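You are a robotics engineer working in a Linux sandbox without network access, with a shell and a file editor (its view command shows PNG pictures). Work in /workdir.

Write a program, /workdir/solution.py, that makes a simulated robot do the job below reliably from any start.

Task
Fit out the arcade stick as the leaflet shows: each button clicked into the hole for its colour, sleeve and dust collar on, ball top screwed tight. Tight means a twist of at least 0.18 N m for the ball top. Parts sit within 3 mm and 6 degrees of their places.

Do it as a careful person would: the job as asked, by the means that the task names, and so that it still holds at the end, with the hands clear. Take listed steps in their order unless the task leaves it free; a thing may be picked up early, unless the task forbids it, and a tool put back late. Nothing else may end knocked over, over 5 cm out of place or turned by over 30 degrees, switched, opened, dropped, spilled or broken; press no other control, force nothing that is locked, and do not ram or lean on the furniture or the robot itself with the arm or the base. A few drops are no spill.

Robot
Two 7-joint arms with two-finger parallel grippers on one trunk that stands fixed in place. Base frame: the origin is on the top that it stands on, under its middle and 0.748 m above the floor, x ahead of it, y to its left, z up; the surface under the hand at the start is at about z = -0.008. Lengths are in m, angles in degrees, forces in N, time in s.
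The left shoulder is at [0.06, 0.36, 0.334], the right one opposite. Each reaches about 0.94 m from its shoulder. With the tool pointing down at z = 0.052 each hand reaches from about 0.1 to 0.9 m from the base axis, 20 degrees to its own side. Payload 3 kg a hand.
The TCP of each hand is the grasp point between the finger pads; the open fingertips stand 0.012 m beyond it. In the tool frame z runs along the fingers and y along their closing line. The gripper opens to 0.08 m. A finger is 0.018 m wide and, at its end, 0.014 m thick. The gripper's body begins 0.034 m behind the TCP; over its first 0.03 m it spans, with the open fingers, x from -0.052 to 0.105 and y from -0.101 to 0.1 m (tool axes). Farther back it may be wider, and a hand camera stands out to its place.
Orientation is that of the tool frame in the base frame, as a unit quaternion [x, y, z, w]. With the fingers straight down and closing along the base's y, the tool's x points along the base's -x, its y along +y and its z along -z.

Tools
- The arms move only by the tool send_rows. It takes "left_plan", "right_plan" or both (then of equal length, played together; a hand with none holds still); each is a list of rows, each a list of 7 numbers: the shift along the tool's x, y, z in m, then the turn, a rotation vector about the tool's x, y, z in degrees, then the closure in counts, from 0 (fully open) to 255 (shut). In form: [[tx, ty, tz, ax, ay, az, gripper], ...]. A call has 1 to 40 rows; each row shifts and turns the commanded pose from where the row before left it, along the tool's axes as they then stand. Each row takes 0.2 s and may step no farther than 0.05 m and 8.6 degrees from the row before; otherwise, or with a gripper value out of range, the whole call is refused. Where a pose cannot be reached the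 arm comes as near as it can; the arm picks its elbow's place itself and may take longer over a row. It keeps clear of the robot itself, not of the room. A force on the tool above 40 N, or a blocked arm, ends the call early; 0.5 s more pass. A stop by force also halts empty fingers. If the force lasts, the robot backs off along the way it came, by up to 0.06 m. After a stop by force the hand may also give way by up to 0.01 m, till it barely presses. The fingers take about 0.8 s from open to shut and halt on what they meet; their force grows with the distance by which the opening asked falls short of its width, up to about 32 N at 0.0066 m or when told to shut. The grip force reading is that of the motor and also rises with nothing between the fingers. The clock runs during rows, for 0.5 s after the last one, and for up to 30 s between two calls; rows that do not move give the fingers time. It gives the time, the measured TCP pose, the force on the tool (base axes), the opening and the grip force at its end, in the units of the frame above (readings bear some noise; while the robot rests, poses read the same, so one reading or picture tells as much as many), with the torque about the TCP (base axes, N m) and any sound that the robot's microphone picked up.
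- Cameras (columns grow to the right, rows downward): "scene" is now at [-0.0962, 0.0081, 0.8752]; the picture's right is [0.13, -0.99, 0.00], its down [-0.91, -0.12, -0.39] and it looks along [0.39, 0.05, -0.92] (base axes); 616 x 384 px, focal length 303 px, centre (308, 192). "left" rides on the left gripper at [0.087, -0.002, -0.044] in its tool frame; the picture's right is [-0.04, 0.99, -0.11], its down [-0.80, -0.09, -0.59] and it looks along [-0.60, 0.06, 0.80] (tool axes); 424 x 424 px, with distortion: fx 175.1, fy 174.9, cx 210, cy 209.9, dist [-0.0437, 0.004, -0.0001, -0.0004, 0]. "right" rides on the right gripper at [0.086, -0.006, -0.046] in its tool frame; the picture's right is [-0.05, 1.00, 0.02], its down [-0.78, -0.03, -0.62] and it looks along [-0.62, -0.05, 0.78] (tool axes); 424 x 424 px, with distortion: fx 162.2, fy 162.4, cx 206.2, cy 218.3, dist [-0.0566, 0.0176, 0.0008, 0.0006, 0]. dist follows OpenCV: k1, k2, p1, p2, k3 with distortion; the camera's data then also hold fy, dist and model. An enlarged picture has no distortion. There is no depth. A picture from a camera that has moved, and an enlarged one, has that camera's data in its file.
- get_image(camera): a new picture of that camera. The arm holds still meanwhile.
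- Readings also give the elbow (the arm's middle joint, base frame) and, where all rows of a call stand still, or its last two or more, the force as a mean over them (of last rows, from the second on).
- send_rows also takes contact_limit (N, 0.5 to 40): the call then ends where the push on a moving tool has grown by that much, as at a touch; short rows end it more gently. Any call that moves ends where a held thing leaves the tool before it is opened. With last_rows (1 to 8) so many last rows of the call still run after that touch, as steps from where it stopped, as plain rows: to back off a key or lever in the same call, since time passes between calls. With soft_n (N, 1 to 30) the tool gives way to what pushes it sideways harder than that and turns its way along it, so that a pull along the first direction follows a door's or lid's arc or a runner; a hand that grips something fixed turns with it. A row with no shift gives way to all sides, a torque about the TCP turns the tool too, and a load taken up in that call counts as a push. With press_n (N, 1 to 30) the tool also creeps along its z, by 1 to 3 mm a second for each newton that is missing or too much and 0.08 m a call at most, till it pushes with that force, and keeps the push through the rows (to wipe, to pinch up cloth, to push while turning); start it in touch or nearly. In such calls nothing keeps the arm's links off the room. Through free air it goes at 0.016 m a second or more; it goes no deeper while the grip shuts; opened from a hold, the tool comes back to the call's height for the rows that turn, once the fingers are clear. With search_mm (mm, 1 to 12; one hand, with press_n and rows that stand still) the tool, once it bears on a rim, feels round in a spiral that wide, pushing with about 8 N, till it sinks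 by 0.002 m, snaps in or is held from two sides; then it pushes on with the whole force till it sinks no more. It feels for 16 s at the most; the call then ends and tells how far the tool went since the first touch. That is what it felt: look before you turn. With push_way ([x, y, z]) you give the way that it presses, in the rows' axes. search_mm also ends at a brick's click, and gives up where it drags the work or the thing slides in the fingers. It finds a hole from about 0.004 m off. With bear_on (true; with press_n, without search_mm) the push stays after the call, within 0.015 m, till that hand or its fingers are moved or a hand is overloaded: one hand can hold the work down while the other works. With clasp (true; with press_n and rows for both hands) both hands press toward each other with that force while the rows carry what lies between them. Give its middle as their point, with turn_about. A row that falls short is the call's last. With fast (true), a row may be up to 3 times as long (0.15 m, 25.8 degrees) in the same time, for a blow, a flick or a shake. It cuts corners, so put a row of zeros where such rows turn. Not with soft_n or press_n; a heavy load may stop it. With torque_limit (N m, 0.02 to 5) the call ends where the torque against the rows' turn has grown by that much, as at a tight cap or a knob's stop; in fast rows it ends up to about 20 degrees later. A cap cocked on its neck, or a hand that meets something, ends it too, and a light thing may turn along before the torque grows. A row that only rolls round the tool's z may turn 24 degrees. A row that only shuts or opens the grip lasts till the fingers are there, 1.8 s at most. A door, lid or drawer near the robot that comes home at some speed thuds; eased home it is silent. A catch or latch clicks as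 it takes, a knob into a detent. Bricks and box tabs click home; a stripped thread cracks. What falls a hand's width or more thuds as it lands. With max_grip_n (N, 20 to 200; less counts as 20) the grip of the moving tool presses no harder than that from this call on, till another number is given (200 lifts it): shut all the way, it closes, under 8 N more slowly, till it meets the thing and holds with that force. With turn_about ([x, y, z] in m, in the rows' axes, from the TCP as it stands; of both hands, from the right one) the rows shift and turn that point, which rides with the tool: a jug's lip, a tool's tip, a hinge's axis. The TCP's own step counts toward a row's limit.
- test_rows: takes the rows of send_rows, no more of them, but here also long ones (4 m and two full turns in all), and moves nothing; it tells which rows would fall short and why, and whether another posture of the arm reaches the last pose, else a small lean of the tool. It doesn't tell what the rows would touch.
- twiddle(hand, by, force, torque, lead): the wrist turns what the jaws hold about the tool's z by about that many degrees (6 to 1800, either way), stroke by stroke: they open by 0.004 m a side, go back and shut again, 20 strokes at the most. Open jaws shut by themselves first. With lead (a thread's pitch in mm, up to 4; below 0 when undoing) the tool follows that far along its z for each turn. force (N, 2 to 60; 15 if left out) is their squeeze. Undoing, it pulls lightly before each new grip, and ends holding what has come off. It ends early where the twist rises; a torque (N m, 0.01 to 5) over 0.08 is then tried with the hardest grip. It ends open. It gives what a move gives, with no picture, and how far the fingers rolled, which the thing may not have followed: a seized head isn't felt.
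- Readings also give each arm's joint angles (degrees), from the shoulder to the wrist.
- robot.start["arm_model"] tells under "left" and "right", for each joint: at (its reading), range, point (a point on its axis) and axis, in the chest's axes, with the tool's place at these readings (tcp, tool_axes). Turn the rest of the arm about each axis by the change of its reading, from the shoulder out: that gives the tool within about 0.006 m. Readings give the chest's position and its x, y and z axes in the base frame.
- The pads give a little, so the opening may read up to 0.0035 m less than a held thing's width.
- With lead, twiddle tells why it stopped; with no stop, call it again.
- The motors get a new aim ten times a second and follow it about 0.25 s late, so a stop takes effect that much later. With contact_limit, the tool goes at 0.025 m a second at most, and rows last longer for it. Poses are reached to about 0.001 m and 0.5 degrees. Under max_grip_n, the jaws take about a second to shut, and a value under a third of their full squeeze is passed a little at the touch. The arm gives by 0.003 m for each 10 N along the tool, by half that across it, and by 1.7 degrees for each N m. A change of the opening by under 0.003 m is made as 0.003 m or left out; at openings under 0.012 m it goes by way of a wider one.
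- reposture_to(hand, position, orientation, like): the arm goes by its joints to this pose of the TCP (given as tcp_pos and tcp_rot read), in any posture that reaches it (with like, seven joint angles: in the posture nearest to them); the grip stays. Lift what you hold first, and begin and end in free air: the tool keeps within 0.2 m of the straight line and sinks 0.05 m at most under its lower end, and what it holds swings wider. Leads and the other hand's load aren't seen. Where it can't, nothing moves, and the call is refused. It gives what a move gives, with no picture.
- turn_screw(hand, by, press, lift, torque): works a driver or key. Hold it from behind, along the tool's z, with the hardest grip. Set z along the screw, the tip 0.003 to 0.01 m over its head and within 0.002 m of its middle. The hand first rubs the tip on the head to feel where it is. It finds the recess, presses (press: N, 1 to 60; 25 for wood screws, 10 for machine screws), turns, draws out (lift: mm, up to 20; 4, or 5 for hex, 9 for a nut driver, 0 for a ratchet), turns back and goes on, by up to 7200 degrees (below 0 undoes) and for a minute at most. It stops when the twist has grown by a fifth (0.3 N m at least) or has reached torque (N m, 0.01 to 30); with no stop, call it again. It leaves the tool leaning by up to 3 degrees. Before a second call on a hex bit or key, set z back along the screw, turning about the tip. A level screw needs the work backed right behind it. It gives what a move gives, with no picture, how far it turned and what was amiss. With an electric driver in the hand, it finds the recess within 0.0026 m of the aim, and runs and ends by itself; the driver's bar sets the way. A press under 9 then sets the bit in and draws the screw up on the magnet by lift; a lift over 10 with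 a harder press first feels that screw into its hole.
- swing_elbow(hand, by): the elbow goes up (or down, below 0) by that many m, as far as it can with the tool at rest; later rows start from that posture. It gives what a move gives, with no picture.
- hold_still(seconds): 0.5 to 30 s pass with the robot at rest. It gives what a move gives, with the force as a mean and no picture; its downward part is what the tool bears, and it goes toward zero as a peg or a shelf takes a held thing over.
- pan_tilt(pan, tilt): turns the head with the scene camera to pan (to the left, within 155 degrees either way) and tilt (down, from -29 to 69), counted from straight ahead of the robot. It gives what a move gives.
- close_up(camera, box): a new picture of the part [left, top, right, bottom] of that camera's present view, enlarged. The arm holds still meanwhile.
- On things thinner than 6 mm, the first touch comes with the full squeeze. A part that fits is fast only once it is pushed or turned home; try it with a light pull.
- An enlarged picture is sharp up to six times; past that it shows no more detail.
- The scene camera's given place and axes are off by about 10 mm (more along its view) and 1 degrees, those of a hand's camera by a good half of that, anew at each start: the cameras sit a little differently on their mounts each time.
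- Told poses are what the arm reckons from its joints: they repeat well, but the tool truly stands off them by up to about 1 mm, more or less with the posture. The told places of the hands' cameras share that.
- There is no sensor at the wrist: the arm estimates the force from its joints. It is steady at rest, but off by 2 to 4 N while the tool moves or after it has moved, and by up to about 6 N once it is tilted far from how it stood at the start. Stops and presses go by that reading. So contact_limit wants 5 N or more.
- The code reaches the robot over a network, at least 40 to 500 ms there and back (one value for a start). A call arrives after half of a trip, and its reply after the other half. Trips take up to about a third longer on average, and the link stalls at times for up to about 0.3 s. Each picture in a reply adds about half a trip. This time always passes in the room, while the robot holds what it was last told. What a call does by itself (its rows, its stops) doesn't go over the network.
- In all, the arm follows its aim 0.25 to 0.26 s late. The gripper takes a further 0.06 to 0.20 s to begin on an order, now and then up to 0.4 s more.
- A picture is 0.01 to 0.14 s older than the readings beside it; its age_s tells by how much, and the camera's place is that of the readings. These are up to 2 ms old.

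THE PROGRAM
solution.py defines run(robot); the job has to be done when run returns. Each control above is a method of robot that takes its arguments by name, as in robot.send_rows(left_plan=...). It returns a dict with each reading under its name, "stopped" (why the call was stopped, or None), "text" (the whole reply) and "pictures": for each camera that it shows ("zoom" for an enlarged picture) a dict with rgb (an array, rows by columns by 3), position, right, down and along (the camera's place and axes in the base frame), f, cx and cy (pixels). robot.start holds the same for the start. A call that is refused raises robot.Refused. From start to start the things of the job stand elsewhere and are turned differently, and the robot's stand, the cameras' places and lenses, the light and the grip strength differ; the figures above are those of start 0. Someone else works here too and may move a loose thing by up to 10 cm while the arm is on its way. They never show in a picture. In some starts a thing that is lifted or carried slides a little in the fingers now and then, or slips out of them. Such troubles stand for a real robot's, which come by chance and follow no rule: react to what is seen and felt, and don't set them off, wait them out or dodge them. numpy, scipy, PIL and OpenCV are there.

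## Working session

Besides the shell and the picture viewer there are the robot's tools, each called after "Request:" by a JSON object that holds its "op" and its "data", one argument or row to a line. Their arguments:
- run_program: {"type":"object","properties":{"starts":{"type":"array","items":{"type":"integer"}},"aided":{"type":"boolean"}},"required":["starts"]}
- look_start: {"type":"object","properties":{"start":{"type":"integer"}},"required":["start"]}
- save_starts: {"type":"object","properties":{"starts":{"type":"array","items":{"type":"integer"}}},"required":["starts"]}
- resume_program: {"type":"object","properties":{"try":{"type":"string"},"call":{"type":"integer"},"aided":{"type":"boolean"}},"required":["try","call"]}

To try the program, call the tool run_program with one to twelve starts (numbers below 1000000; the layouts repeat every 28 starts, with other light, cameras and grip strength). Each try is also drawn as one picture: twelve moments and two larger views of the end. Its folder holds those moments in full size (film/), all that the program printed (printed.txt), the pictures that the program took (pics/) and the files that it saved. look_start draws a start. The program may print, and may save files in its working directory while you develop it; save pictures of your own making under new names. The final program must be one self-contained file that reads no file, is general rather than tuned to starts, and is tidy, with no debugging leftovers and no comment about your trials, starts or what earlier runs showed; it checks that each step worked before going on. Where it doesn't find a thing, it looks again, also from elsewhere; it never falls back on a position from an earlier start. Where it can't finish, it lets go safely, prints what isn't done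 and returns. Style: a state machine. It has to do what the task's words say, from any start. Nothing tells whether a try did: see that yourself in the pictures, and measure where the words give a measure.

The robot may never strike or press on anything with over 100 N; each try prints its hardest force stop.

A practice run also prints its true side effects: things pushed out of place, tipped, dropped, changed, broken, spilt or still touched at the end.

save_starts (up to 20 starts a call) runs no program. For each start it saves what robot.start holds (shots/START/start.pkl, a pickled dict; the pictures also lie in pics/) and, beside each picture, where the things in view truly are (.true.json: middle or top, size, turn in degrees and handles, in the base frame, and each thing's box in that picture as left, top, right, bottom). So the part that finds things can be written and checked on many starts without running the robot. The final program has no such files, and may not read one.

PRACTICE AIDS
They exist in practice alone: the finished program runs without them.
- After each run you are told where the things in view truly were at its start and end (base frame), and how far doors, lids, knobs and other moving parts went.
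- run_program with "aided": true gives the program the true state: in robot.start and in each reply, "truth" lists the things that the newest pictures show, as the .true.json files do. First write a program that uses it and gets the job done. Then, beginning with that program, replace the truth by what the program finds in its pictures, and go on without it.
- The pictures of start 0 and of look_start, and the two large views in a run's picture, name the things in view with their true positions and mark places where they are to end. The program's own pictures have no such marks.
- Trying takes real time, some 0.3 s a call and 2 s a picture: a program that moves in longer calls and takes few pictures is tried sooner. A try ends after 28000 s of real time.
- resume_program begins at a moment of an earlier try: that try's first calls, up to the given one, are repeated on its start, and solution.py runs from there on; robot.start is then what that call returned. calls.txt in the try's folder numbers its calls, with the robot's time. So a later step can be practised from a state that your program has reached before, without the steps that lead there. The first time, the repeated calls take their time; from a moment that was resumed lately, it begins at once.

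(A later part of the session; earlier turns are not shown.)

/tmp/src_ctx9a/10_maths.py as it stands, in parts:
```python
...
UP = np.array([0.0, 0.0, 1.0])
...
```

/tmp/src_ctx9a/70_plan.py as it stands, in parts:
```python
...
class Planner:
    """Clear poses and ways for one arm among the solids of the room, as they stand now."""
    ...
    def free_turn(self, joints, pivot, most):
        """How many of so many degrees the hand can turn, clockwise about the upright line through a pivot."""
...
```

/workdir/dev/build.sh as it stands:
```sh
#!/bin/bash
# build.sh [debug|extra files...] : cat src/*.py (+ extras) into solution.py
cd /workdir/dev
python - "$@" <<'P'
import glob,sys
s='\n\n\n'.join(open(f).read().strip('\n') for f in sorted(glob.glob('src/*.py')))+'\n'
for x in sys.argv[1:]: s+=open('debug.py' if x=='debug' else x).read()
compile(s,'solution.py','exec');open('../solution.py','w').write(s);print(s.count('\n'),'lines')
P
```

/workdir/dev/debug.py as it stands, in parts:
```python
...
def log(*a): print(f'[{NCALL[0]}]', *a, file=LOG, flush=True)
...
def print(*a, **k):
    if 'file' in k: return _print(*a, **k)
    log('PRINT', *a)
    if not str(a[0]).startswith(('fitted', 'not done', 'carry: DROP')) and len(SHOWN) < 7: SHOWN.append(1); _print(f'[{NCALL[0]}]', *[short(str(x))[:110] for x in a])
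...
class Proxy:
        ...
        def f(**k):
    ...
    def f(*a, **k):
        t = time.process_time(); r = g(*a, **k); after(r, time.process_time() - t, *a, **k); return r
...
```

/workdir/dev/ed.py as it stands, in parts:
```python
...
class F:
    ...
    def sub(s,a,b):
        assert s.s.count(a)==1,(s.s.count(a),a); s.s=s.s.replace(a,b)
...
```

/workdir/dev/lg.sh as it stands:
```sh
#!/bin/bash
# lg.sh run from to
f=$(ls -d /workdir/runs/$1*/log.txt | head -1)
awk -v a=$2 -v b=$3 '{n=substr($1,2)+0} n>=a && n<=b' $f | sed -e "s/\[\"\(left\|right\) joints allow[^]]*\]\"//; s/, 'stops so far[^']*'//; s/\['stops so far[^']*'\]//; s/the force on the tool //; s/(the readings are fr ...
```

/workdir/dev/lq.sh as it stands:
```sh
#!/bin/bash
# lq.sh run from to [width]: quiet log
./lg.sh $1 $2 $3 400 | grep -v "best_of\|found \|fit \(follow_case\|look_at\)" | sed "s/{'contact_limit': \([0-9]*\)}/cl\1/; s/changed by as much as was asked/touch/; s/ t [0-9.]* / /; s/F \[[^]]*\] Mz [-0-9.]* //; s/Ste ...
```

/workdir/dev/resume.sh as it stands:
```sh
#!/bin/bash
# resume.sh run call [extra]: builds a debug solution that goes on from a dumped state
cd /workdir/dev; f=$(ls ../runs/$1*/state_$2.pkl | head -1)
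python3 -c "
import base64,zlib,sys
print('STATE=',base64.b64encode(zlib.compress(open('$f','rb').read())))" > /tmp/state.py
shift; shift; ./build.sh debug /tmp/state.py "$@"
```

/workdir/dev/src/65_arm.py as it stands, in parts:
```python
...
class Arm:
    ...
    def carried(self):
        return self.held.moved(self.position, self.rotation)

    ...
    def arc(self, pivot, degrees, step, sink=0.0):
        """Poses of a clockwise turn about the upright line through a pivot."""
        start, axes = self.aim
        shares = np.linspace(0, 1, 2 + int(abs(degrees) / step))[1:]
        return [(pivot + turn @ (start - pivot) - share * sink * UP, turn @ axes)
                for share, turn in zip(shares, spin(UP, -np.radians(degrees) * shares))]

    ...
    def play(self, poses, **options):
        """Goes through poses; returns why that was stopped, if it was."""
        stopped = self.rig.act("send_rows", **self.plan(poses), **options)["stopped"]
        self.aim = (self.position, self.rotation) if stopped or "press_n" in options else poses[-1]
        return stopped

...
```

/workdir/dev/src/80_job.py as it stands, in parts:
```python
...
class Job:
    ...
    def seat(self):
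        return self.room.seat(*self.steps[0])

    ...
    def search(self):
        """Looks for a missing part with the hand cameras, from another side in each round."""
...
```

```bash
cd /workdir/dev; cat debug.py; cat stl.py; cat lib.py
```

```text
# ======== DEV ONLY
import pickle, time, sys, os
np.set_printoptions(precision=1, suppress=True, linewidth=200)
LOG = open('log.txt', 'w'); REC = []; SHOWN = []; TRUTH = []; NCALL = [0]; LIMITS = [1500, 2400]; T0 = time.time()
def log(*a): print(f'[{NCALL[0]}]', *a, file=LOG, flush=True)
_print = print
def print(*a, **k):
    if 'file' in k: return _print(*a, **k)
    log('PRINT', *a)
    if not str(a[0]).startswith(('fitted', 'not done', 'carry: DROP')) and len(SHOWN) < 7: SHOWN.append(1); _print(f'[{NCALL[0]}]', *[short(str(x))[:110] for x in a])
NAMES = {'sleeve': 'shaft sleeve', 'collar': 'dust collar', 'ball top': 'ball top', **{c + ' button': c + ' arcade button' for c in COLOURS}}
def err(p):
    T = [t for t in TRUTH if t['name'] == NAMES[p.kind]]
    if not T: return ''
    t = min(T, key=lambda t: norm(p.position - t['centre']))
    return f"err {(p.position - t['centre']) * 1e3} truetilt {t['tilt']}"
def desc(p): return f'{p.kind} {p.position * 1e3} tilt {p.tilt:.1f} s {p.score:.2f} {err(p)}'
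def short(s):
    import re
    return re.sub(r'\(.*?\)|stopped in |the force on the tool |; the commanded.*', '', s or '')
class Proxy:
    def __init__(s, r): s.r = r; s.start = r.start; s.Refused = r.Refused
    def __getattr__(s, n):
        def f(**k):
            NCALL[0] += 1
            assert NCALL[0] < LIMITS[0] and time.time() - T0 < LIMITS[1], 'DEV LIMIT'
            try: r = getattr(s.r, n)(**k)
            except s.Refused as e:
                log('   . REFUSED', n, {a: np.round(b, 3).tolist() for a, b in k.items() if a in ('position', 'like')}, k.get('hand'), str(e)[:80]); raise
            if r.get('pictures') and 'truth' in r: TRUTH[:] = r['truth']
            ex = [l[:200] for l in r['text'].split('\n') if l and not l.startswith(('t:', 'left_', 'right_', 'chest', 'head', 'every row', 'left joints allow', 'right joints allow', 'stops so far', 'stopped in'))]
            if n in ('send_rows', 'reposture_to', 'twiddle'):
                h = k.get('hand') or ('left' if 'left_plan' in k else 'right')
                o = {a: b for a, b in k.items() if a in ('contact_limit', 'press_n', 'torque_limit', 'search_mm', 'soft_n')}
                log('   .', n[:4], h[0], len(k.get(h + '_plan', [])), o or '', 't', r['t'], np.array(r[h + '_tcp_pos']) * 1e3, 'F', np.array(r[h + '_contact_force']), 'Mz', r[h + '_moment'][2], 'op', r[h + '_opening'], np.round(r[h + '_joint angles']).astype(int) if n != 'send_rows' else '', short(r['stopped']), ex or '')
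            elif n == 'test_rows' and ex: log('   . test', ex)
            return r
        return f
def wrapf(owner, name, after):
    g = owner[name] if isinstance(owner, dict) else getattr(owner, name)
    @functools.wraps(g)
    def f(*a, **k):
        t = time.process_time(); r = g(*a, **k); after(r, time.process_time() - t, *a, **k); return r
    owner.__setitem__(name, f) if isinstance(owner, dict) else setattr(owner, name, f)
class Pk(pickle.Pickler):
    def persistent_id(s, o):
        if isinstance(o, type) and globals().get(o.__name__) is o and o.__name__ != 'Rotation': return o.__name__
        if isinstance(o, Shape): return next(n for n in ('BUTTON', 'SLEEVE', 'COLLAR', 'BALL') if o is globals()[n])
        if isinstance(o, Proxy): return 'PROXY'
        if isinstance(o, View): return 'NONE'
class Un(pickle.Unpickler):
    def persistent_load(s, n): return globals().get(n)
def st(r, dt, j):
    if r and r.__name__ in ('choose', 'carry', 'screw'): Pk(open(f'state_{NCALL[0]}.pkl', 'wb')).dump((j, r.__name__, NCALL[0]))
    log('STATE ->', r and r.__name__, f'cpu {dt:.1f}')
    if r and r.__name__ in ('approach', 'insert'):
        s = j.stance; log('  stance', j.steps[0], s.arm.name, f'cost {s.cost:.1f} pitch {s.pitch:.0f} yaw {np.degrees(np.arctan2(-s.rotation[0, 1], s.rotation[1, 1])):.0f}', s.low * 1e3)
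for n in 'make_way survey calibrate choose approach grasp search carry insert check_seat press catch_thread screw stroke review_seat tighten tick_off set_down recover inspect_ball'.split():
    if hasattr(Job, n): wrapf(Job, n, st)
def ff(r, dt, view, body, slack, reaches, hiders=(), frame=None):
    who = sys._getframe(2).f_code.co_name
    if who in ('attempts', '<listcomp>', 'find_case', 'best_of'): return
    if isinstance(r, Part): log('  fit', who, desc(r), 'moved', (r.position - body.position) @ (np.eye(3) if frame is None else frame) * 1e3)
    else: log('  fit', who, f'case s {r.score:.2f} moved', (r.position - body.position) * 1e3, f'{angle_between(r.axes, body.axes):.2f}')
    REC.append((NCALL[0], who, {k: v for k, v in view.picture.items() if k != 'rgb'}, view.origin, view.axes, {k: copy.copy(v) for k, v in vars(body).items() if k != 'shape'}, r.position, r.axes, hiders, frame, list(TRUTH)))
wrapf(globals(), 'fit', ff)
def fp(r, dt, view, room, area=None, hiders=(), expected=None):
    for p in r:
        log('  found', desc(p))
        if expected and p.kind == expected.kind: REC.append((NCALL[0], 'hover', {k: v for k, v in view.picture.items() if k != 'rgb'}, view.origin, view.axes, {k: v for k, v in vars(p).items() if k != 'shape'}, p.position, p.axes, [*hiders, room.case.rim()], None, list(TRUTH)))
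wrapf(globals(), 'find_parts', fp)
def fb(r, dt, v, b, h):
    log('  signs', [(round(float(s), 1), round(np.degrees(np.arccos(-w[2])))) for s, w in r], err(b))
    pickle.dump((v.picture, v.origin, v.axes, b.scale, b.position, b.axes, h, err(b)), open(f'ball_{NCALL[0]}.pkl', 'wb'))
wrapf(globals(), 'signs_of_bore', fb)
wrapf(Job, 'inspect_ball', lambda r, dt, j: log('PRINT inspected', [desc(p) for p in j.room.parts if p.shape is BALL]))
def ad(r, dt, S, c):
    T = [t for t in TRUTH if 'case' in t['name']]
    log('ADJUST', [(n[0], round(float(c.score), 2)) for n, v, c in S], f'rms {r[2] * 1e3:.2f} k {r[1].scale:.4f}', r[1].position * 1e3, T and (T[0]['centre'], T[0]['size'], T[0]['foot_top_z']), 'table %.1f' % (r[1].position[2] * 1e3 - 50 * r[1].scale), {n: (f[:3] * 1e3, np.degrees(f[3:])) for n, f in r[0].items()})
wrapf(globals(), 'adjust', ad)
def run(robot):
    global PROXY
    PROXY = Proxy(robot)
    if 'STATE' in globals():
        import io, base64, zlib
        j, name, NCALL[0] = Un(io.BytesIO(zlib.decompress(base64.b64decode(STATE)))).load()
        j.make_way = getattr(j, name); j.vain_searches = getattr(j, 'vain_searches', 0)
        if 'patch' in globals(): patch(j)
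    else: j = Job(PROXY)
    try: j.run()
    finally:
        pickle.dump(REC, open('rec.pkl', 'wb')); _print('left', j.steps and j.steps[0], 'real %.0f s cpu %.0f' % (time.time() - T0, time.process_time()))
from lib import *
import lib,io
class Un(pickle.Unpickler):
    def persistent_load(s,n): return vars(lib).get(n)
def state(run,call=None):
    fs=sorted(glob.glob(f'/workdir/runs/{run}/state_*.pkl'),key=lambda f:int(f.split('_')[-1][:-4]))
    f=[x for x in fs if call is None or int(x.split('_')[-1][:-4])<=call]
    j=Un(open(f[0] if call is None else f[-1],'rb')).load()[0]; r=j.room
    r.trunks=Room([a.chain.shoulder for a in j.arms]).trunks
    if not hasattr(r,'corner'): R=spin(UP,r.wall[1]); r.corner=r.wall[0]+.38*R[:,0],R; r.ball_axes=np.eye(3)
    j.vain_searches=getattr(j,'vain_searches',0)
    return j
@functools.cache
def picmap(run):
    C=[int(l.split()[0]) for l in open(f'/workdir/runs/{run}/calls.txt') if 'close_up' in l or 'get_image' in l]
    P=sorted([f[:-4] for f in glob.glob(f'/workdir/runs/{run}/pics/*.png') if not f.split('/')[-1].startswith('000')],key=lambda f:int(f.split('/')[-1].split('_')[0]))
    for r in [int(l[1:l.index(']')]) for l in open(f'/workdir/runs/{run}/log.txt',errors='ignore') if '. REFUSED' in l]: C=[c+(c>=r) for c in C]
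    return dict(zip(C,P))
def getview(run,call,j=None):
    j=j or state(run,call); M=picmap(run); p=pic(M[call])
    if p['rgb'].shape[1]>500: return View(stitch([pic(M[c]) for c in range(call-8,call+1)]),j.rig.scene_fix)
    side=[l for l in open(f'/workdir/runs/{run}/log.txt',errors='ignore') if ('. send' in l or '. repo' in l) and int(l[1:l.index(']')])<call][-1].split()[3]
    return View(p,j.arms[side=='r'].fix)
import re
def getfingers(run,call,j,v):
    if v.size[0]>500: return ()
    l=[l for l in open(f'/workdir/runs/{run}/log.txt',errors='ignore') if ('. send' in l or '. repo' in l) and int(l[1:l.index(']')])<call][-1]
    a=j.arms[l.split()[3]=='r']; K=('right','down','along'); R=np.stack([v.picture[k] for k in K],1)@np.stack([a.mount[k] for k in K])
    j.rig.readings=dict(j.rig.readings,**{a.name+'_tcp_rot':Rotation.from_matrix(R).as_quat(),a.name+'_tcp_pos':v.picture['position']-R@a.eye,a.name+'_opening':float(l.split(' op ')[1].split()[0])})
    return a.fingers()
def sightings(run,least=5):
    for l in open(f'/workdir/runs/{run}/log.txt',errors='ignore'):
        m=re.match(r'\[(\d+)\] +found (.*?) \[(.*?)\] tilt (\S+) s (\S+) err \[(.*?)\] truetilt (\d+)',l)
        if m and int(m[7])>=least:
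            p,e=(np.array(m[i].split(),float)/1e3 for i in(3,6))
            if norm(e)<.015: yield int(m[1]),m[2],p-e,int(m[7])
        if l.startswith('[') and int(l[1:l.index(']')])>3000: break
def crop(v,P,label,body=None,hiders=(),r=.03,n=280):
    u=v.project(P); s=r/v.pixel_size(P); k=n/2/s; A=np.array([[k,0,n/2-u[0]*k],[0,k,n/2-u[1]*k]])
    im=cv2.warpAffine((255*(v.picture['rgb']/255.)**.6).astype(np.uint8),A,(n,n),flags=cv2.INTER_CUBIC); cv2.putText(im,label,(3,14),0,.5,(255,255,0))
    for Q,N,look in outline(v,body,hiders)[0] if body else []:
        for q in v.project(Q): cv2.circle(im,tuple(np.round((A@[*q,1])*16).astype(int).tolist()),12,(0,255,255),-1,cv2.LINE_AA,4)
    return im
import glob,os
for f in sorted(glob.glob('/workdir/dev/src/*.py')):
    exec(compile(open(f).read(),f,'exec'))
np.set_printoptions(precision=4,suppress=True,linewidth=200)
import pickle,sys,time
def load(s): return pickle.load(open(glob.glob(f'/workdir/runs/01[1-3]_start{s}/data.pkl')[0],'rb'))
def draw(view,body,hiders=(),mag=1,crop=None,im=None):
    if im is None: im=cv2.resize((255*(view.picture['rgb']/255.)**.6).astype(np.uint8),None,fx=mag,fy=mag,interpolation=cv2.INTER_CUBIC)
    for P,N,look in outline(view,body,hiders)[0]:
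        for u in view.project(P): cv2.circle(im,tuple(np.round(((u+.5)*mag-.5)*16).astype(int).tolist()),12,(0,255,255),-1,cv2.LINE_AA,4)
    if crop:
        u=(view.project(body.position)+.5)*mag; im=cv2.getRectSubPix(im,(crop,crop),tuple(map(float,u)))
    return im
def mont(ims,n,f='/workdir/dev/t.png'):
    ims=list(ims);ims+=[ims[0]*0]*(-len(ims)%n)
    cv2.imwrite(f,np.vstack([np.hstack(ims[i:i+n]) for i in range(0,len(ims),n)])[:,:,::-1])
import json
def pic(path):
    j=json.load(open(path+'.json'));j={k:(np.array(v) if isinstance(v,list) else v) for k,v in j.items()};j['rgb']=cv2.imread(path+'.png')[:,:,::-1].copy();return j
def mkroom(v):
    r=Room([np.array([.06,.36,.334]),np.array([.06,-.36,.334])]);r.case=find_case(Map(v,.045),{});top=Map(v,r.table)
    r.colours,r.card=find_leaflet(top);r.corner=find_corner(top,r.card);r.other_mat=find_other_mat(top);r.doubt=0;r.wanted=Counter({kind: 2 if shape is BUTTON else 1 for kind, (shape, _) in KINDS.items()});return r,top
STARTS=[*range(12),12,14,19,21,22,23]
```

```bash
cd /workdir/dev; grep ADJUST ../runs/050_start119015/log.txt | cut -c1-700; grep -E "check_grip|stance|<genexpr> case" ../runs/050_start119015/log.txt | awk '!s[$1 $3]++' | cut -c1-150 | tail -50; ./lq.sh 050_start119015 580 610 150 | grep -v "repo " | head -40
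```

```text
[63] ADJUST [('s', 1.0), ('l', 1.0), ('l', 0.99), ('l', 0.93), ('l', 1.0), ('l', 1.0), ('l', 1.0), ('l', 0.92), ('r', 1.0), ('r', 1.0), ('r', 0.97), ('r', 1.0), ('r', 0.99), ('r', 1.0), ('r', 0.93)] rms 0.43 k 0.9688 [319.7  47.8  41.3] ([0.319, 0.048, 0.033], [0.283, 0.172, 0.082], [-0.008, 0.074]) table -7.2 {'left': (array([ 0.7, -0.8, -6.8]), array([-0.1,  0.3, -0.1])), 'right': (array([ 0. , -1.9, -1.4]), array([1.3, 0.2, 0.1])), 'scene': (array([  1.8,  -0.3, -11.2]), array([ 0.4, -0. ,  0.4]))}
[246]   fit check_grip blue button [175.2 197.8  84.7] tilt 0.2 s 0.92 err [0.2 0.8 0.7] truetilt 1 moved [-0.1 -1.   0.1]
[249]   stance Step(kind='blue button', hole=7) right cost 3.0 pitch 0 yaw 170 [297.2 -59.   58.5]
[250]   fit <genexpr> case s 0.95 moved [-0.7  1.3 -0.1] 0.30
[251]   fit check_grip blue button [297.4 -58.7  84.6] tilt 0.6 s 0.89 err [0.4 1.3 0.6] truetilt 1 moved [-0.2 -0.3  0. ]
[253]   fit check_grip blue button [296.1 -57.7  58.9] tilt 0.7 s 0.89 err [0.1 1.3 0.9] truetilt 1 moved [0.2 0.5 0. ]
[278]   stance Step(kind='yellow button', hole=6) left cost 8.3 pitch 10 yaw -150 [172.5 -65.4  17.4]
[289]   fit check_grip yellow button [168.4 -65.3  83.2] tilt 0.1 s 0.86 err [-0.6  0.7  0.2] truetilt 0 moved [-0.2 -0.8  0.6]
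[292]   stance Step(kind='yellow button', hole=6) left cost 6.5 pitch 10 yaw -150 [307.8 -21.4  59.8]
[293]   fit <genexpr> case s 0.90 moved [-0.3 -1.6 -0.2] 0.06
[294]   fit check_grip yellow button [307.4 -20.3  82.3] tilt 0.1 s 0.26 err [-0.6 -0.3  4.3] truetilt 1 moved [ 0.2 -0.1  0.7]
[296]   fit check_grip yellow button [306.3 -22.6  59.1] tilt 1.0 s 0.96 err [-0.7  0.4  0.1] truetilt 1 moved [ 0.2 -0.1 -0.1]
[320]   stance Step(kind='red button', hole=5) left cost 7.9 pitch 0 yaw -135 [ 311.1 -216.    17.1]
[329]   fit check_grip red button [ 311.  -215.    83.5] tilt 0.2 s 0.97 err [-1.   0.   0.5] truetilt 0 moved [ 0.1 -0.7  0.6]
[332]   stance Step(kind='red button', hole=5) left cost 7.4 pitch 0 yaw -140 [307.9  15.8  58.3]
[333]   fit <genexpr> case s 0.94 moved [-0.1  0.1 -0.1] 0.02
[334]   fit check_grip red button [307.2  16.5  83.5] tilt 0.1 s 0.95 err [-0.8 -0.5  0.5] truetilt 0 moved [-0.1 -0.4  0.1]
[336]   fit check_grip red button [306.9  16.8  58.5] tilt 0.1 s 0.93 err [-1.1 -0.2  0.5] truetilt 0 moved [ 0.1 -0.3 -0.2]
[360]   stance Step(kind='green button', hole=4) right cost 4.9 pitch 0 yaw 165 [165.3  93.1  17.4]
[371]   fit check_grip green button [163.   95.2  84.2] tilt 0.1 s 0.87 err [0.  1.2 1.2] truetilt 0 moved [-0.2 -0.4 -0.2]
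[374]   stance Step(kind='green button', hole=4) right cost 3.2 pitch 0 yaw 140 [295.6  54.1  58.2]
[375]   fit <genexpr> case s 0.95 moved [0.2 3.  0.1] 0.02
[376]   fit check_grip green button [295.7  54.2  84.2] tilt 0.2 s 0.97 err [-0.3  1.2  1.2] truetilt 0 moved [-0.4  0.  -0.2]
[378]   fit check_grip green button [295.9  57.5  57.9] tilt 0.2 s 0.89 err [-0.1  1.5  0.9] truetilt 0 moved [ 0.4 -0.1  0.3]
[399]   stance Step(kind='sleeve', hole=None) right cost 3.9 pitch 0 yaw 75 [ 398.2 -176.8   15.6]
[408]   fit check_grip sleeve [ 398.6 -176.5   85.4] tilt 0.1 s 0.81 err [1.6 1.5 0.4] truetilt 0 moved [-0.1 -1.  -0.1]
[412]   stance Step(kind='sleeve', hole=None) right cost 2.1 pitch -0 yaw 80 [319.6 135.9  64.1]
[413]   fit <genexpr> case s 0.88 moved [1.5 0.8 0. ] 0.19
[414]   fit check_grip sleeve [320.  135.9 113.1] tilt 0.3 s 0.83 err [1.  1.9 0.1] truetilt 0 moved [-0.   0.2 -0. ]
[416]   fit check_grip sleeve [321.3 136.2  90.3] tilt 0.4 s 0.81 err [0.3 1.2 0.3] truetilt 0 moved [ 0.1 -0.   0.4]
[425]   stance Step(kind='collar', hole=None) right cost 5.4 pitch 0 yaw 15 [ 590.3 -214.1    8.6]
[434]   fit check_grip collar [ 593.1 -215.1   84.2] tilt 0.2 s 0.87 err [ 2.1 -0.1  0.2] truetilt 0 moved [-0.3 -0.4 -0. ]
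[452]   stance Step(kind='collar', hole=None) right cost 5.6 pitch 0 yaw 150 [472.9 -60.9   8.6]
[462]   fit check_grip collar [473.  -59.3  83.7] tilt 0.1 s 0.75 err [-1.   1.7 -0.3] truetilt 0 moved [-0.1 -0.6 -0.1]
[466]   stance Step(kind='collar', hole=None) right cost 3.5 pitch -0 yaw 150 [321.6 132.8  58.1]
[467]   fit <genexpr> case s 0.94 moved [-1.7  2.4 -0. ] 0.35
[468]   fit check_grip collar [321.3 133.2 106.6] tilt 0.3 s 0.93 err [-0.7  1.2 -0.4] truetilt 0 moved [-0.4  0.   0.2]
[470]   fit check_grip collar [320.4 135.8  83.8] tilt 0.2 s 0.85 err [-0.6  1.8 -0.2] truetilt 0 moved [-0.3  0.1  0.3]
[481]   stance Step(kind='ball top', hole=None) left cost 5.2 pitch 0 yaw -120 [ 222.8 -230.3   10.5]
[492]   fit check_grip ball top [ 218.3 -231.9   91.6] tilt 0.0 s 0.95 err [-1.7 -0.9 -0.4] truetilt 0 moved [-0.3 -1.1  0.7]
[496]   stance Step(kind='ball top', hole=None) left cost 3.5 pitch -0 yaw -90 [321.8 135.9  93.2]
[497]   fit <genexpr> case s 1.00 moved [ 0.7 -2.1 -0. ] 0.31
[498]   fit check_grip ball top [320.2 135.7 117.3] tilt 0.0 s 0.95 err [-1.8 -2.3 -0.7] truetilt 0 moved [-0.4 -0.6 -0.3]
[500]   fit check_grip ball top [320.8 133.   93.4] tilt 0.0 s 1.00 err [-1.2 -2.  -0.6] truetilt 0 moved [-0.   0.3  0.8]
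[581]   stance Step(kind='ball top', hole=None) right cost 2.4 pitch 0 yaw 45 [340.7 298.8  10.9]
[592]   fit check_grip ball top [341.9 299.2  92.2] tilt 0.0 s 0.95 err [0.9 1.2 0.2] truetilt 0 moved [-0.4  0.2  0.2]
[596]   stance Step(kind='ball top', hole=None) right cost 0.5 pitch 0 yaw 40 [320.5 133.4  92.2]
[597]   fit <genexpr> case s 0.99 moved [1.8 1.9 0. ] 0.24
[598]   fit check_grip ball top [320.9 133.4 116.3] tilt 0.4 s 1.00 err [1.9 1.4 0.3] truetilt 0 moved [-0.2 -0.1  1. ]
[600]   fit check_grip ball top [322.4 135.1  94.5] tilt 0.4 s 1.00 err [ 1.4  1.1 -0.5] truetilt 0 moved [-0.2 -0.4 -0.2]
[612]   fit <genexpr> case s 0.99 moved [-0.6 -0.2  0. ] 0.06
[581] -> approach cpu 1.1
[581] stance 'ball top', hole=None) right cost 2.4 pitch 0 yaw 45 [340.7 298.8 10.9]
[585] . send r 2 [340.8 299. 96. ] op 0.048 
[587] -> grasp cpu 0.2
[588] . send r 11 cl10 [341.8 299.1 40.4] op 0.048 
[589] . send r 10 cl6 [341.3 299.7 11.2] op 0.048 
[590] . send r 2 [341.4 299.6 11.4] op 0.0317 
[591] . send r 8 [341.5 299. 95. ] op 0.0317 
[591] -> carry cpu 0.0
[592] fit check_grip ball top [341.9 299.2 92.2] tilt 0.0 s 0.95 err [0.9 1.2 0.2] truetilt 0 moved [-0.4 0.2 0.2]
[592] fit check_grip ball top [342.9 300.2 91.4] tilt 0.8 s 1.00 err [ 1.9 2.2 -0.6] truetilt 0 moved [-1.9 0.1 1. ]
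[594] . send r 2 [341.2 299.3 120.4] op 0.0317 
[595] . send r 9 [320.3 133.2 120.1] op 0.0317 
[596] -> insert cpu 0.3
[596] stance 'ball top', hole=None) right cost 0.5 pitch 0 yaw 40 [320.5 133.4 92.2]
[597] fit <genexpr> case s 0.99 moved [1.8 1.9 0. ] 0.24
[597] fit <genexpr> case s 0.99 moved [1.8 1.9 0. ] 0.24
[598] fit check_grip ball top [320.9 133.4 116.3] tilt 0.4 s 1.00 err [1.9 1.4 0.3] truetilt 0 moved [-0.2 -0.1 1. ]
[598] fit check_grip ball top [321.5 133.9 115.9] tilt 0.5 s 1.00 err [ 2.5 1.9 -0.1] truetilt 0 moved [-1. -0.1 1.4]
[599] . send r 5 cl10 [321.4 135.1 98.1] op 0.0317 
[600] fit check_grip ball top [322.4 135.1 94.5] tilt 0.4 s 1.00 err [ 1.4 1.1 -0.5] truetilt 0 moved [-0.2 -0.4 -0.2]
[600] fit check_grip ball top [322.6 135.2 94.4] tilt 0.4 s 1.00 err [ 1.6 1.2 -0.6] truetilt 0 moved [-0.4 -0.4 -0.1]
[601] . send r 1 cl10 [321.6 135. 94.4] op 0.0317 
[602] . send r 5 cl6 [321.3 135.7 90.7] op 0.0317 row 5 : touch 
[602] -> catch_thread cpu 0.1
[603] . send r 4 [321. 135.5 90.8] op 0.0317 
[604] . send r 16 {'torque_limit': 0.3} [321.7 134.4 90.4] op 0.0317 
[605] . send r 1 [321.7 134.5 90.4] op 0.0317 
[606] . send r 4 [321.7 134.4 90.4] op 0.0317 
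[607] . send r 4 [321.7 134.5 90.4] op 0.0317 
[608] . send r 2 [321.7 134.4 90.4] op 0.0397 
[609] . send r 11 [320.2 133.4 120.6] op 0.0397 
[609] -> screw cpu 0.0
```

```bash
cd /workdir/dev; rm -rf /tmp/src_ctx10a; cp -r src /tmp/src_ctx10a; cat ed.py; python - <<'P'
from ed import F
with F('65') as f:
    f.sub('''    def ease_off(self):''','''    def feel_round(self):
        """Has the hand bear down lightly and feel round in a spiral till what it holds sinks."""
        self.play([self.aim] * 3, press_n=6, search_mm=3, push_way=(-UP @ self.rotation).tolist())

    def ease_off(self):''')
with F('80') as f:
    f.sub('''            arm.play([arm.aim] * 3, press_n=6, search_mm=3, push_way=(-UP @ arm.rotation).tolist())
''','''            arm.feel_round()
''')
    f.sub('''        arm, pivot = self.arm, self.seat.position
        planner = Planner(arm, self.room, arm.opening)
        for _ in range(2):
            arm.play(arm.arc(pivot, planner.free_turn(arm.joints, pivot, -30), 8, 0.0005))''','''        arm = self.arm
        planner = Planner(arm, self.room, arm.opening)
        for missed in range(3):
            if missed:
                arm.feel_round()
            pivot = arm.carried().position
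            arm.play(arm.arc(pivot, planner.free_turn(arm.joints, pivot, -30), 8, 0.0005))''')
P
grep -c REFUSED ../runs/050_start119015/log.txt ../runs/050_start439567/log.txt ../runs/049_start77862/log.txt; grep -l "hasn't caught" ../runs/04[5-9]*/log.txt ../runs/05*/log.txt; ./resume.sh 050_start119015 491; sed -n '489,493p' ../runs/050_start119015/calls.txt | cut -c1-120
```

```text
import re
class F:
    def __init__(s,n):
        import glob; s.p=glob.glob(f'/workdir/dev/src/{n}*.py')[0] if n[0].isdigit() else n; s.s=open(s.p).read()
    def __enter__(s): return s
    def __exit__(s,t,*a):
        if t is None: open(s.p,'w').write(s.s)
    def sub(s,a,b):
        assert s.s.count(a)==1,(s.s.count(a),a); s.s=s.s.replace(a,b)
    def method(s,name,new):
        a=s.s.index(f"    def {name}(self"); m=re.search(r"\n(    (def |# ---|@)|\n(def|class) |\Z)",s.s[a+10:]); b=a+10+m.start()
        s.s=s.s[:a]+new.strip('\n')+"\n"+s.s[b:] if new else s.s[:a]+s.s[b+1:]
    def func(s,name,new):
        a=s.s.index(f"def {name}(") if s.s.startswith(f"def {name}(") else s.s.index(f"\ndef {name}(")+1; m=re.search(r"\n\n\n|\n*\Z",s.s[a:]); b=a+m.start()
        s.s=s.s[:a]+new.strip('\n')+s.s[b:] if new else s.s[:a]+s.s[b+3:]
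../runs/050_start119015/log.txt:0
../runs/050_start439567/log.txt:0
../runs/049_start77862/log.txt:0
../runs/046_start77030/log.txt
../runs/049_start77862/log.txt
../runs/049_start925412/log.txt
../runs/050_start119015/log.txt
../runs/050_start439567/log.txt
2287 lines
489 766.9 s send_rows
490 768.9 s send_rows
491 772.1 s send_rows
492 772.6 s close_up
493 773.6 s test_rows
```

Request:
{"op": "resume_program", "data": {
  "try": "050_start119015",
  "call": 491,
  "aided": true
}}

```text
start 119015: the program ran to its end; ended at 1034 s after 95 calls; force stops 0; side effects: none; picture: runs/051_start119015/film.png
truly, at the start (base frame, m): arcade stick case middle [0.319, 0.048, 0.033], turned -91.0 degrees; shaft sleeve middle [0.397, -0.177, 0.004], turned 61.0 degrees; dust collar middle [0.592, -0.215, -0.003], turned 122.0 degrees; yellow arcade button middle [0.254, -0.171, 0.005], turned -147.0 degrees; blue arcade button middle [0.175, 0.196, 0.005], turned 93.0 degrees; green arcade button middle [0.163, 0.094, 0.005], turned 17.0 degrees; red arcade button middle [0.313, -0.215, 0.005], turned -94.0 degrees; green arcade button middle [0.442, -0.077, 0.005], turned -25.0 degrees; red arcade button middle [0.445, 0.084, 0.005], turned -136.0 degrees; yellow arcade button middle [0.17, -0.066, 0.005], turned 40.0 degrees; blue arcade button middle [0.365, 0.266, 0.005], turned -73.0 degrees; ball top middle [0.221, -0.231, 0.008], turned -73.0 degrees; arcade stick leaflet middle [0.631, 0.174, 0.122], turned -85.0 degrees; speed knob middle [0.463, -0.462, 0.0], turned 132.0 degrees; white fan middle [0.403, -0.431, -0.001], turned -94.0 degrees; dust filter middle [0.402, -0.334, -0.004], turned -105.0 degrees
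truly, at the end (base frame, m): arcade stick case middle [0.317, 0.049, 0.033], turned -90.0 degrees; shaft sleeve middle [0.318, 0.135, 0.053], turned 62.0 degrees; dust collar middle [0.318, 0.135, 0.046], turned 122.0 degrees; yellow arcade button middle [0.336, 0.051, 0.036], turned -134.0 degrees; blue arcade button middle [0.296, -0.058, 0.036], turned 145.0 degrees; green arcade button middle [0.295, 0.056, 0.036], turned -6.0 degrees; red arcade button middle [0.307, 0.018, 0.036], turned -96.0 degrees; green arcade button middle [0.348, -0.026, 0.036], turned -112.0 degrees; red arcade button middle [0.337, -0.063, 0.036], turned -136.0 degrees; yellow arcade button middle [0.307, -0.021, 0.036], turned 42.0 degrees; blue arcade button middle [0.348, 0.013, 0.036], turned -86.0 degrees; ball top middle [0.317, 0.135, 0.082], turned 33.0 degrees; second window handle middle [0.802, -0.175, 0.528], turned to 0.0 degrees (shut 0.0, open 90.0)
truly, parts that move: second window handle turns from 0 (shut) to 90 (open) degrees: 0 at the start, 0 to 0 on the way, 0 at the end
left [] real 739 s cpu 4
```

```bash
cd /workdir/dev; ./lg.sh 051_start119015 497 524 260 | grep -v "repo "
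```

```text
[497] fit <genexpr> case s 1.00 moved [ 0.8 -1.9 -0.1] 0.29
[497] fit <genexpr> case s 1.00 moved [ 0.8 -1.9 -0.1] 0.29
[498] fit check_grip ball top [320.2 135.3 117. ] tilt 0.3 s 1.00 err [-0.8 -1.7 -1. ] truetilt 0 moved [-0.2 0. 0.2]
[498] fit check_grip ball top [320.2 134.8 116.8] tilt 0.2 s 0.97 err [-0.8 -2.2 -1.2] truetilt 0 moved [-0.6 0. 0.4]
[499] . send l 5 {'contact_limit': 10} t 783.5 [322. 134. 97.3] F [-0.6 -1.3 1.1] Mz 0.15 op 0.0323 
[500] fit check_grip ball top [320.6 133.2 93.9] tilt 0.4 s 0.95 err [-1.4 -2.8 -1.1] truetilt 0 moved [-0.4 -0.2 -0.6]
[500] fit check_grip ball top [320.6 132.9 93.8] tilt 0.3 s 0.93 err [-1.4 -3.1 -1.2] truetilt 0 moved [-0.6 -0.2 -0.5]
[501] . send l 1 {'contact_limit': 10} t 785.3 [322.1 134.1 94.8] F [ 0.9 -1.2 0.9] Mz 0.09 op 0.0323 
[502] . send l 5 {'contact_limit': 6} t 787.0 [322.4 134. 92.6] F [ 0.6 -0.3 0.4] Mz 0.04 op 0.0323 row 4 : changed by as much as was asked 
[502] STATE -> catch_thread cpu 0.1
[503] . send l 4 t 788.8 [321.7 134.9 92.8] F [-0.3 -0.8 1.1] Mz 0.12 op 0.0323 
[504] . send l 16 {'torque_limit': 0.3} t 792.9 [323.2 132.2 92.9] F [-0.3 -0.8 5.5] Mz 0.03 op 0.0323 
[505] . send l 1 t 794.0 [322.3 132.4 92.9] F [ 0.9 -0.4 2.1] Mz 0.05 op 0.0323 
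[506] . send l 4 t 795.7 [322.6 132.6 96.2] F [-0.5 -0.4 0.4] Mz -0.19 op 0.0323 
[507] . send l 4 t 797.4 [322.5 132.4 93.6] F [-0.8 -0.7 -0.1] Mz -0.15 op 0.0323 
[508] . send l 3 {'press_n': 6, 'search_mm': 3} t 805.8 [319.7 133.6 90. ] F [-0.8 -0.8 1.1] Mz 0.06 op 0.0323 row 3 : it sank and bears again, or is held from two sides ['the left tool went since the first touch: [-0.003, 0.0014, -0.0027]']
[509] . send l 4 t 807.5 [320.5 133.9 89.9] F [-0.3 -2.1 1.1] Mz -0.43 op 0.0323 
[510] . send l 16 {'torque_limit': 0.3} t 811.7 [320.4 134. 89.6] F [5.5 4.9 3.8] Mz 0.03 op 0.0323 
[511] . send l 1 t 812.8 [320.2 134. 89.6] F [ 8.4 4.7 -1.6] Mz 0.0 op 0.0323 
[512] . send l 4 t 814.5 [317.8 134.5 89.7] F [ 4.8 0.1 -10.2] Mz 0.04 op 0.0323 
[513] . send l 4 t 816.2 [317.8 134.5 89.7] F [3. 6.4 1.2] Mz 0.01 op 0.0323 
[514] . send l 2 t 818.1 [317.8 134.6 89.6] F [-0.4 -0.5 1. ] Mz 0.0 op 0.0403 
[515] . send l 21 t 823.2 [321.6 135.5 121.1] F [-1.1 -1.1 -0.3] Mz -0.14 op 0.0403 
[515] STATE -> screw cpu 0.1
[520] . send r 2 t 833.9 [321.2 133.6 138.6] F [ 2.9 0.4 -2. ] Mz -0.17 op 0.0432 
[521] fit <genexpr> case s 0.91 moved [-1. 2.8 0.1] 1.04
[521] fit <genexpr> case s 0.91 moved [-0.9 2.7 0.1] 1.04
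[522] . send r 1 t 835.6 [318.9 136.8 138.6] F [ 1.7 0.9 -2.5] Mz -0.28 op 0.0432 
[523] . send r 13 {'contact_limit': 6} t 839.2 [318.7 136.7 90.2] F [-0.2 0. -0.6] Mz -0.17 op 0.0432 
[523] STATE -> stroke cpu 1.1
[524] . send r 10 t 842.1 [318.3 136.7 89.8] F [ 1.7 -1.6 -2.3] Mz -0.18 op 0.0432 
```

```bash
cd /workdir/dev; cat > t_mis.py <<'P'
import re,glob,sys,numpy as np
np.set_printoptions(precision=2,suppress=True,linewidth=200)
V=lambda s:np.array(s.split(),float)
D=[]
for f in sorted(glob.glob('../runs/04[4-9]*/log.txt')+glob.glob('../runs/050*/log.txt')):
    yaw=None;g=[];tcp=None;last=None;ins=False
    for l in open(f,errors='ignore'):
        m=re.search(r"stance Step\(kind='(.*?)'.*\) (\w+) cost \S+ pitch (\S+) yaw (\S+)",l)
        if m: yaw=float(m[4]);pitch=float(m[3]);side=m[2]
        m=re.search(r'\. (send|repo) . .* t \S+ \[(.*?)\]',l)
        if m: tcp=V(m[2])
        if 'STATE' in l:
            if 'insert' in l: ins=True;g=[]
            else:
                if ins: last=g[-2:] if ('check_seat' in l or 'catch_thread' in l) else None
                ins=False
        m=re.search(r'fit (check_grip|is_seated) (.*?) \[(.*?)\] tilt \S+ s (\S+) err \[(.*?)\] truetilt \d+ moved \[(.*?)\]',l)
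        if m and m[1]=='check_grip' and ins: g.append((float(m[4]),V(m[3]),V(m[5]),tcp,yaw,pitch,side))
        if m and m[1]=='is_seated' and last and m[2]!='ball top':
            b=last[1] if last[1][0]>last[0][0]+.1 else last[0]; last=None
            s,p,e,t,yaw,pitch,side=b; es=V(m[5])-V(m[6]); a=np.radians(yaw)
            y=np.array([-np.sin(a),np.cos(a),0]);x=np.array([-np.cos(a),-np.sin(a),0])
            if abs(es[:2]).max()<6: D.append((f.split('/')[2],m[2],side,(p-t)@y,(es-e)@y,(es-e)@x,e@y,es@y,e@x,es@x,e[2]))
A=np.array([d[3:] for d in D]);print(len(A),'yoff,misy,misx,ey,esy,ex,esx,ez\n',A.mean(0),'\n',A.std(0))
print('slope misy~yoff',np.polyfit(A[:,0],A[:,1],1),'ey~yoff',np.polyfit(A[:,0],A[:,3],1),'esy~yoff',np.polyfit(A[:,0],A[:,4],1))
for k in (0,.25,.5,.75,1): r=A[:,1]+k*A[:,0];print(k,np.sqrt((r**2).mean()),np.percentile(abs(r),[90,99]))
print('misx',np.sqrt((A[:,2]**2).mean()),np.percentile(abs(A[:,2]),[90,99]),np.polyfit(A[:,7],A[:,2],1))
P
python t_mis.py
```

```text
421 yoff,misy,misx,ey,esy,ex,esx,ez
 [-0.04  0.03 -0.75 -0.    0.03  0.61 -0.15  0.73] 
 [0.4  0.51 0.75 0.57 0.62 0.8  0.63 0.67]
slope misy~yoff [-0.19  0.03] ey~yoff [0.88 0.03] esy~yoff [0.68 0.06]
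0 0.5130370362847777 [0.81 1.41]
0.25 0.5070897486145814 [0.8  1.32]
0.5 0.5207276545676764 [0.85 1.31]
0.75 0.5525023365059463 [0.91 1.54]
1 0.5995370196984746 [1.   1.69]
misx 1.0594892472122246 [1.66 2.22] [-0.5  -0.39]
```

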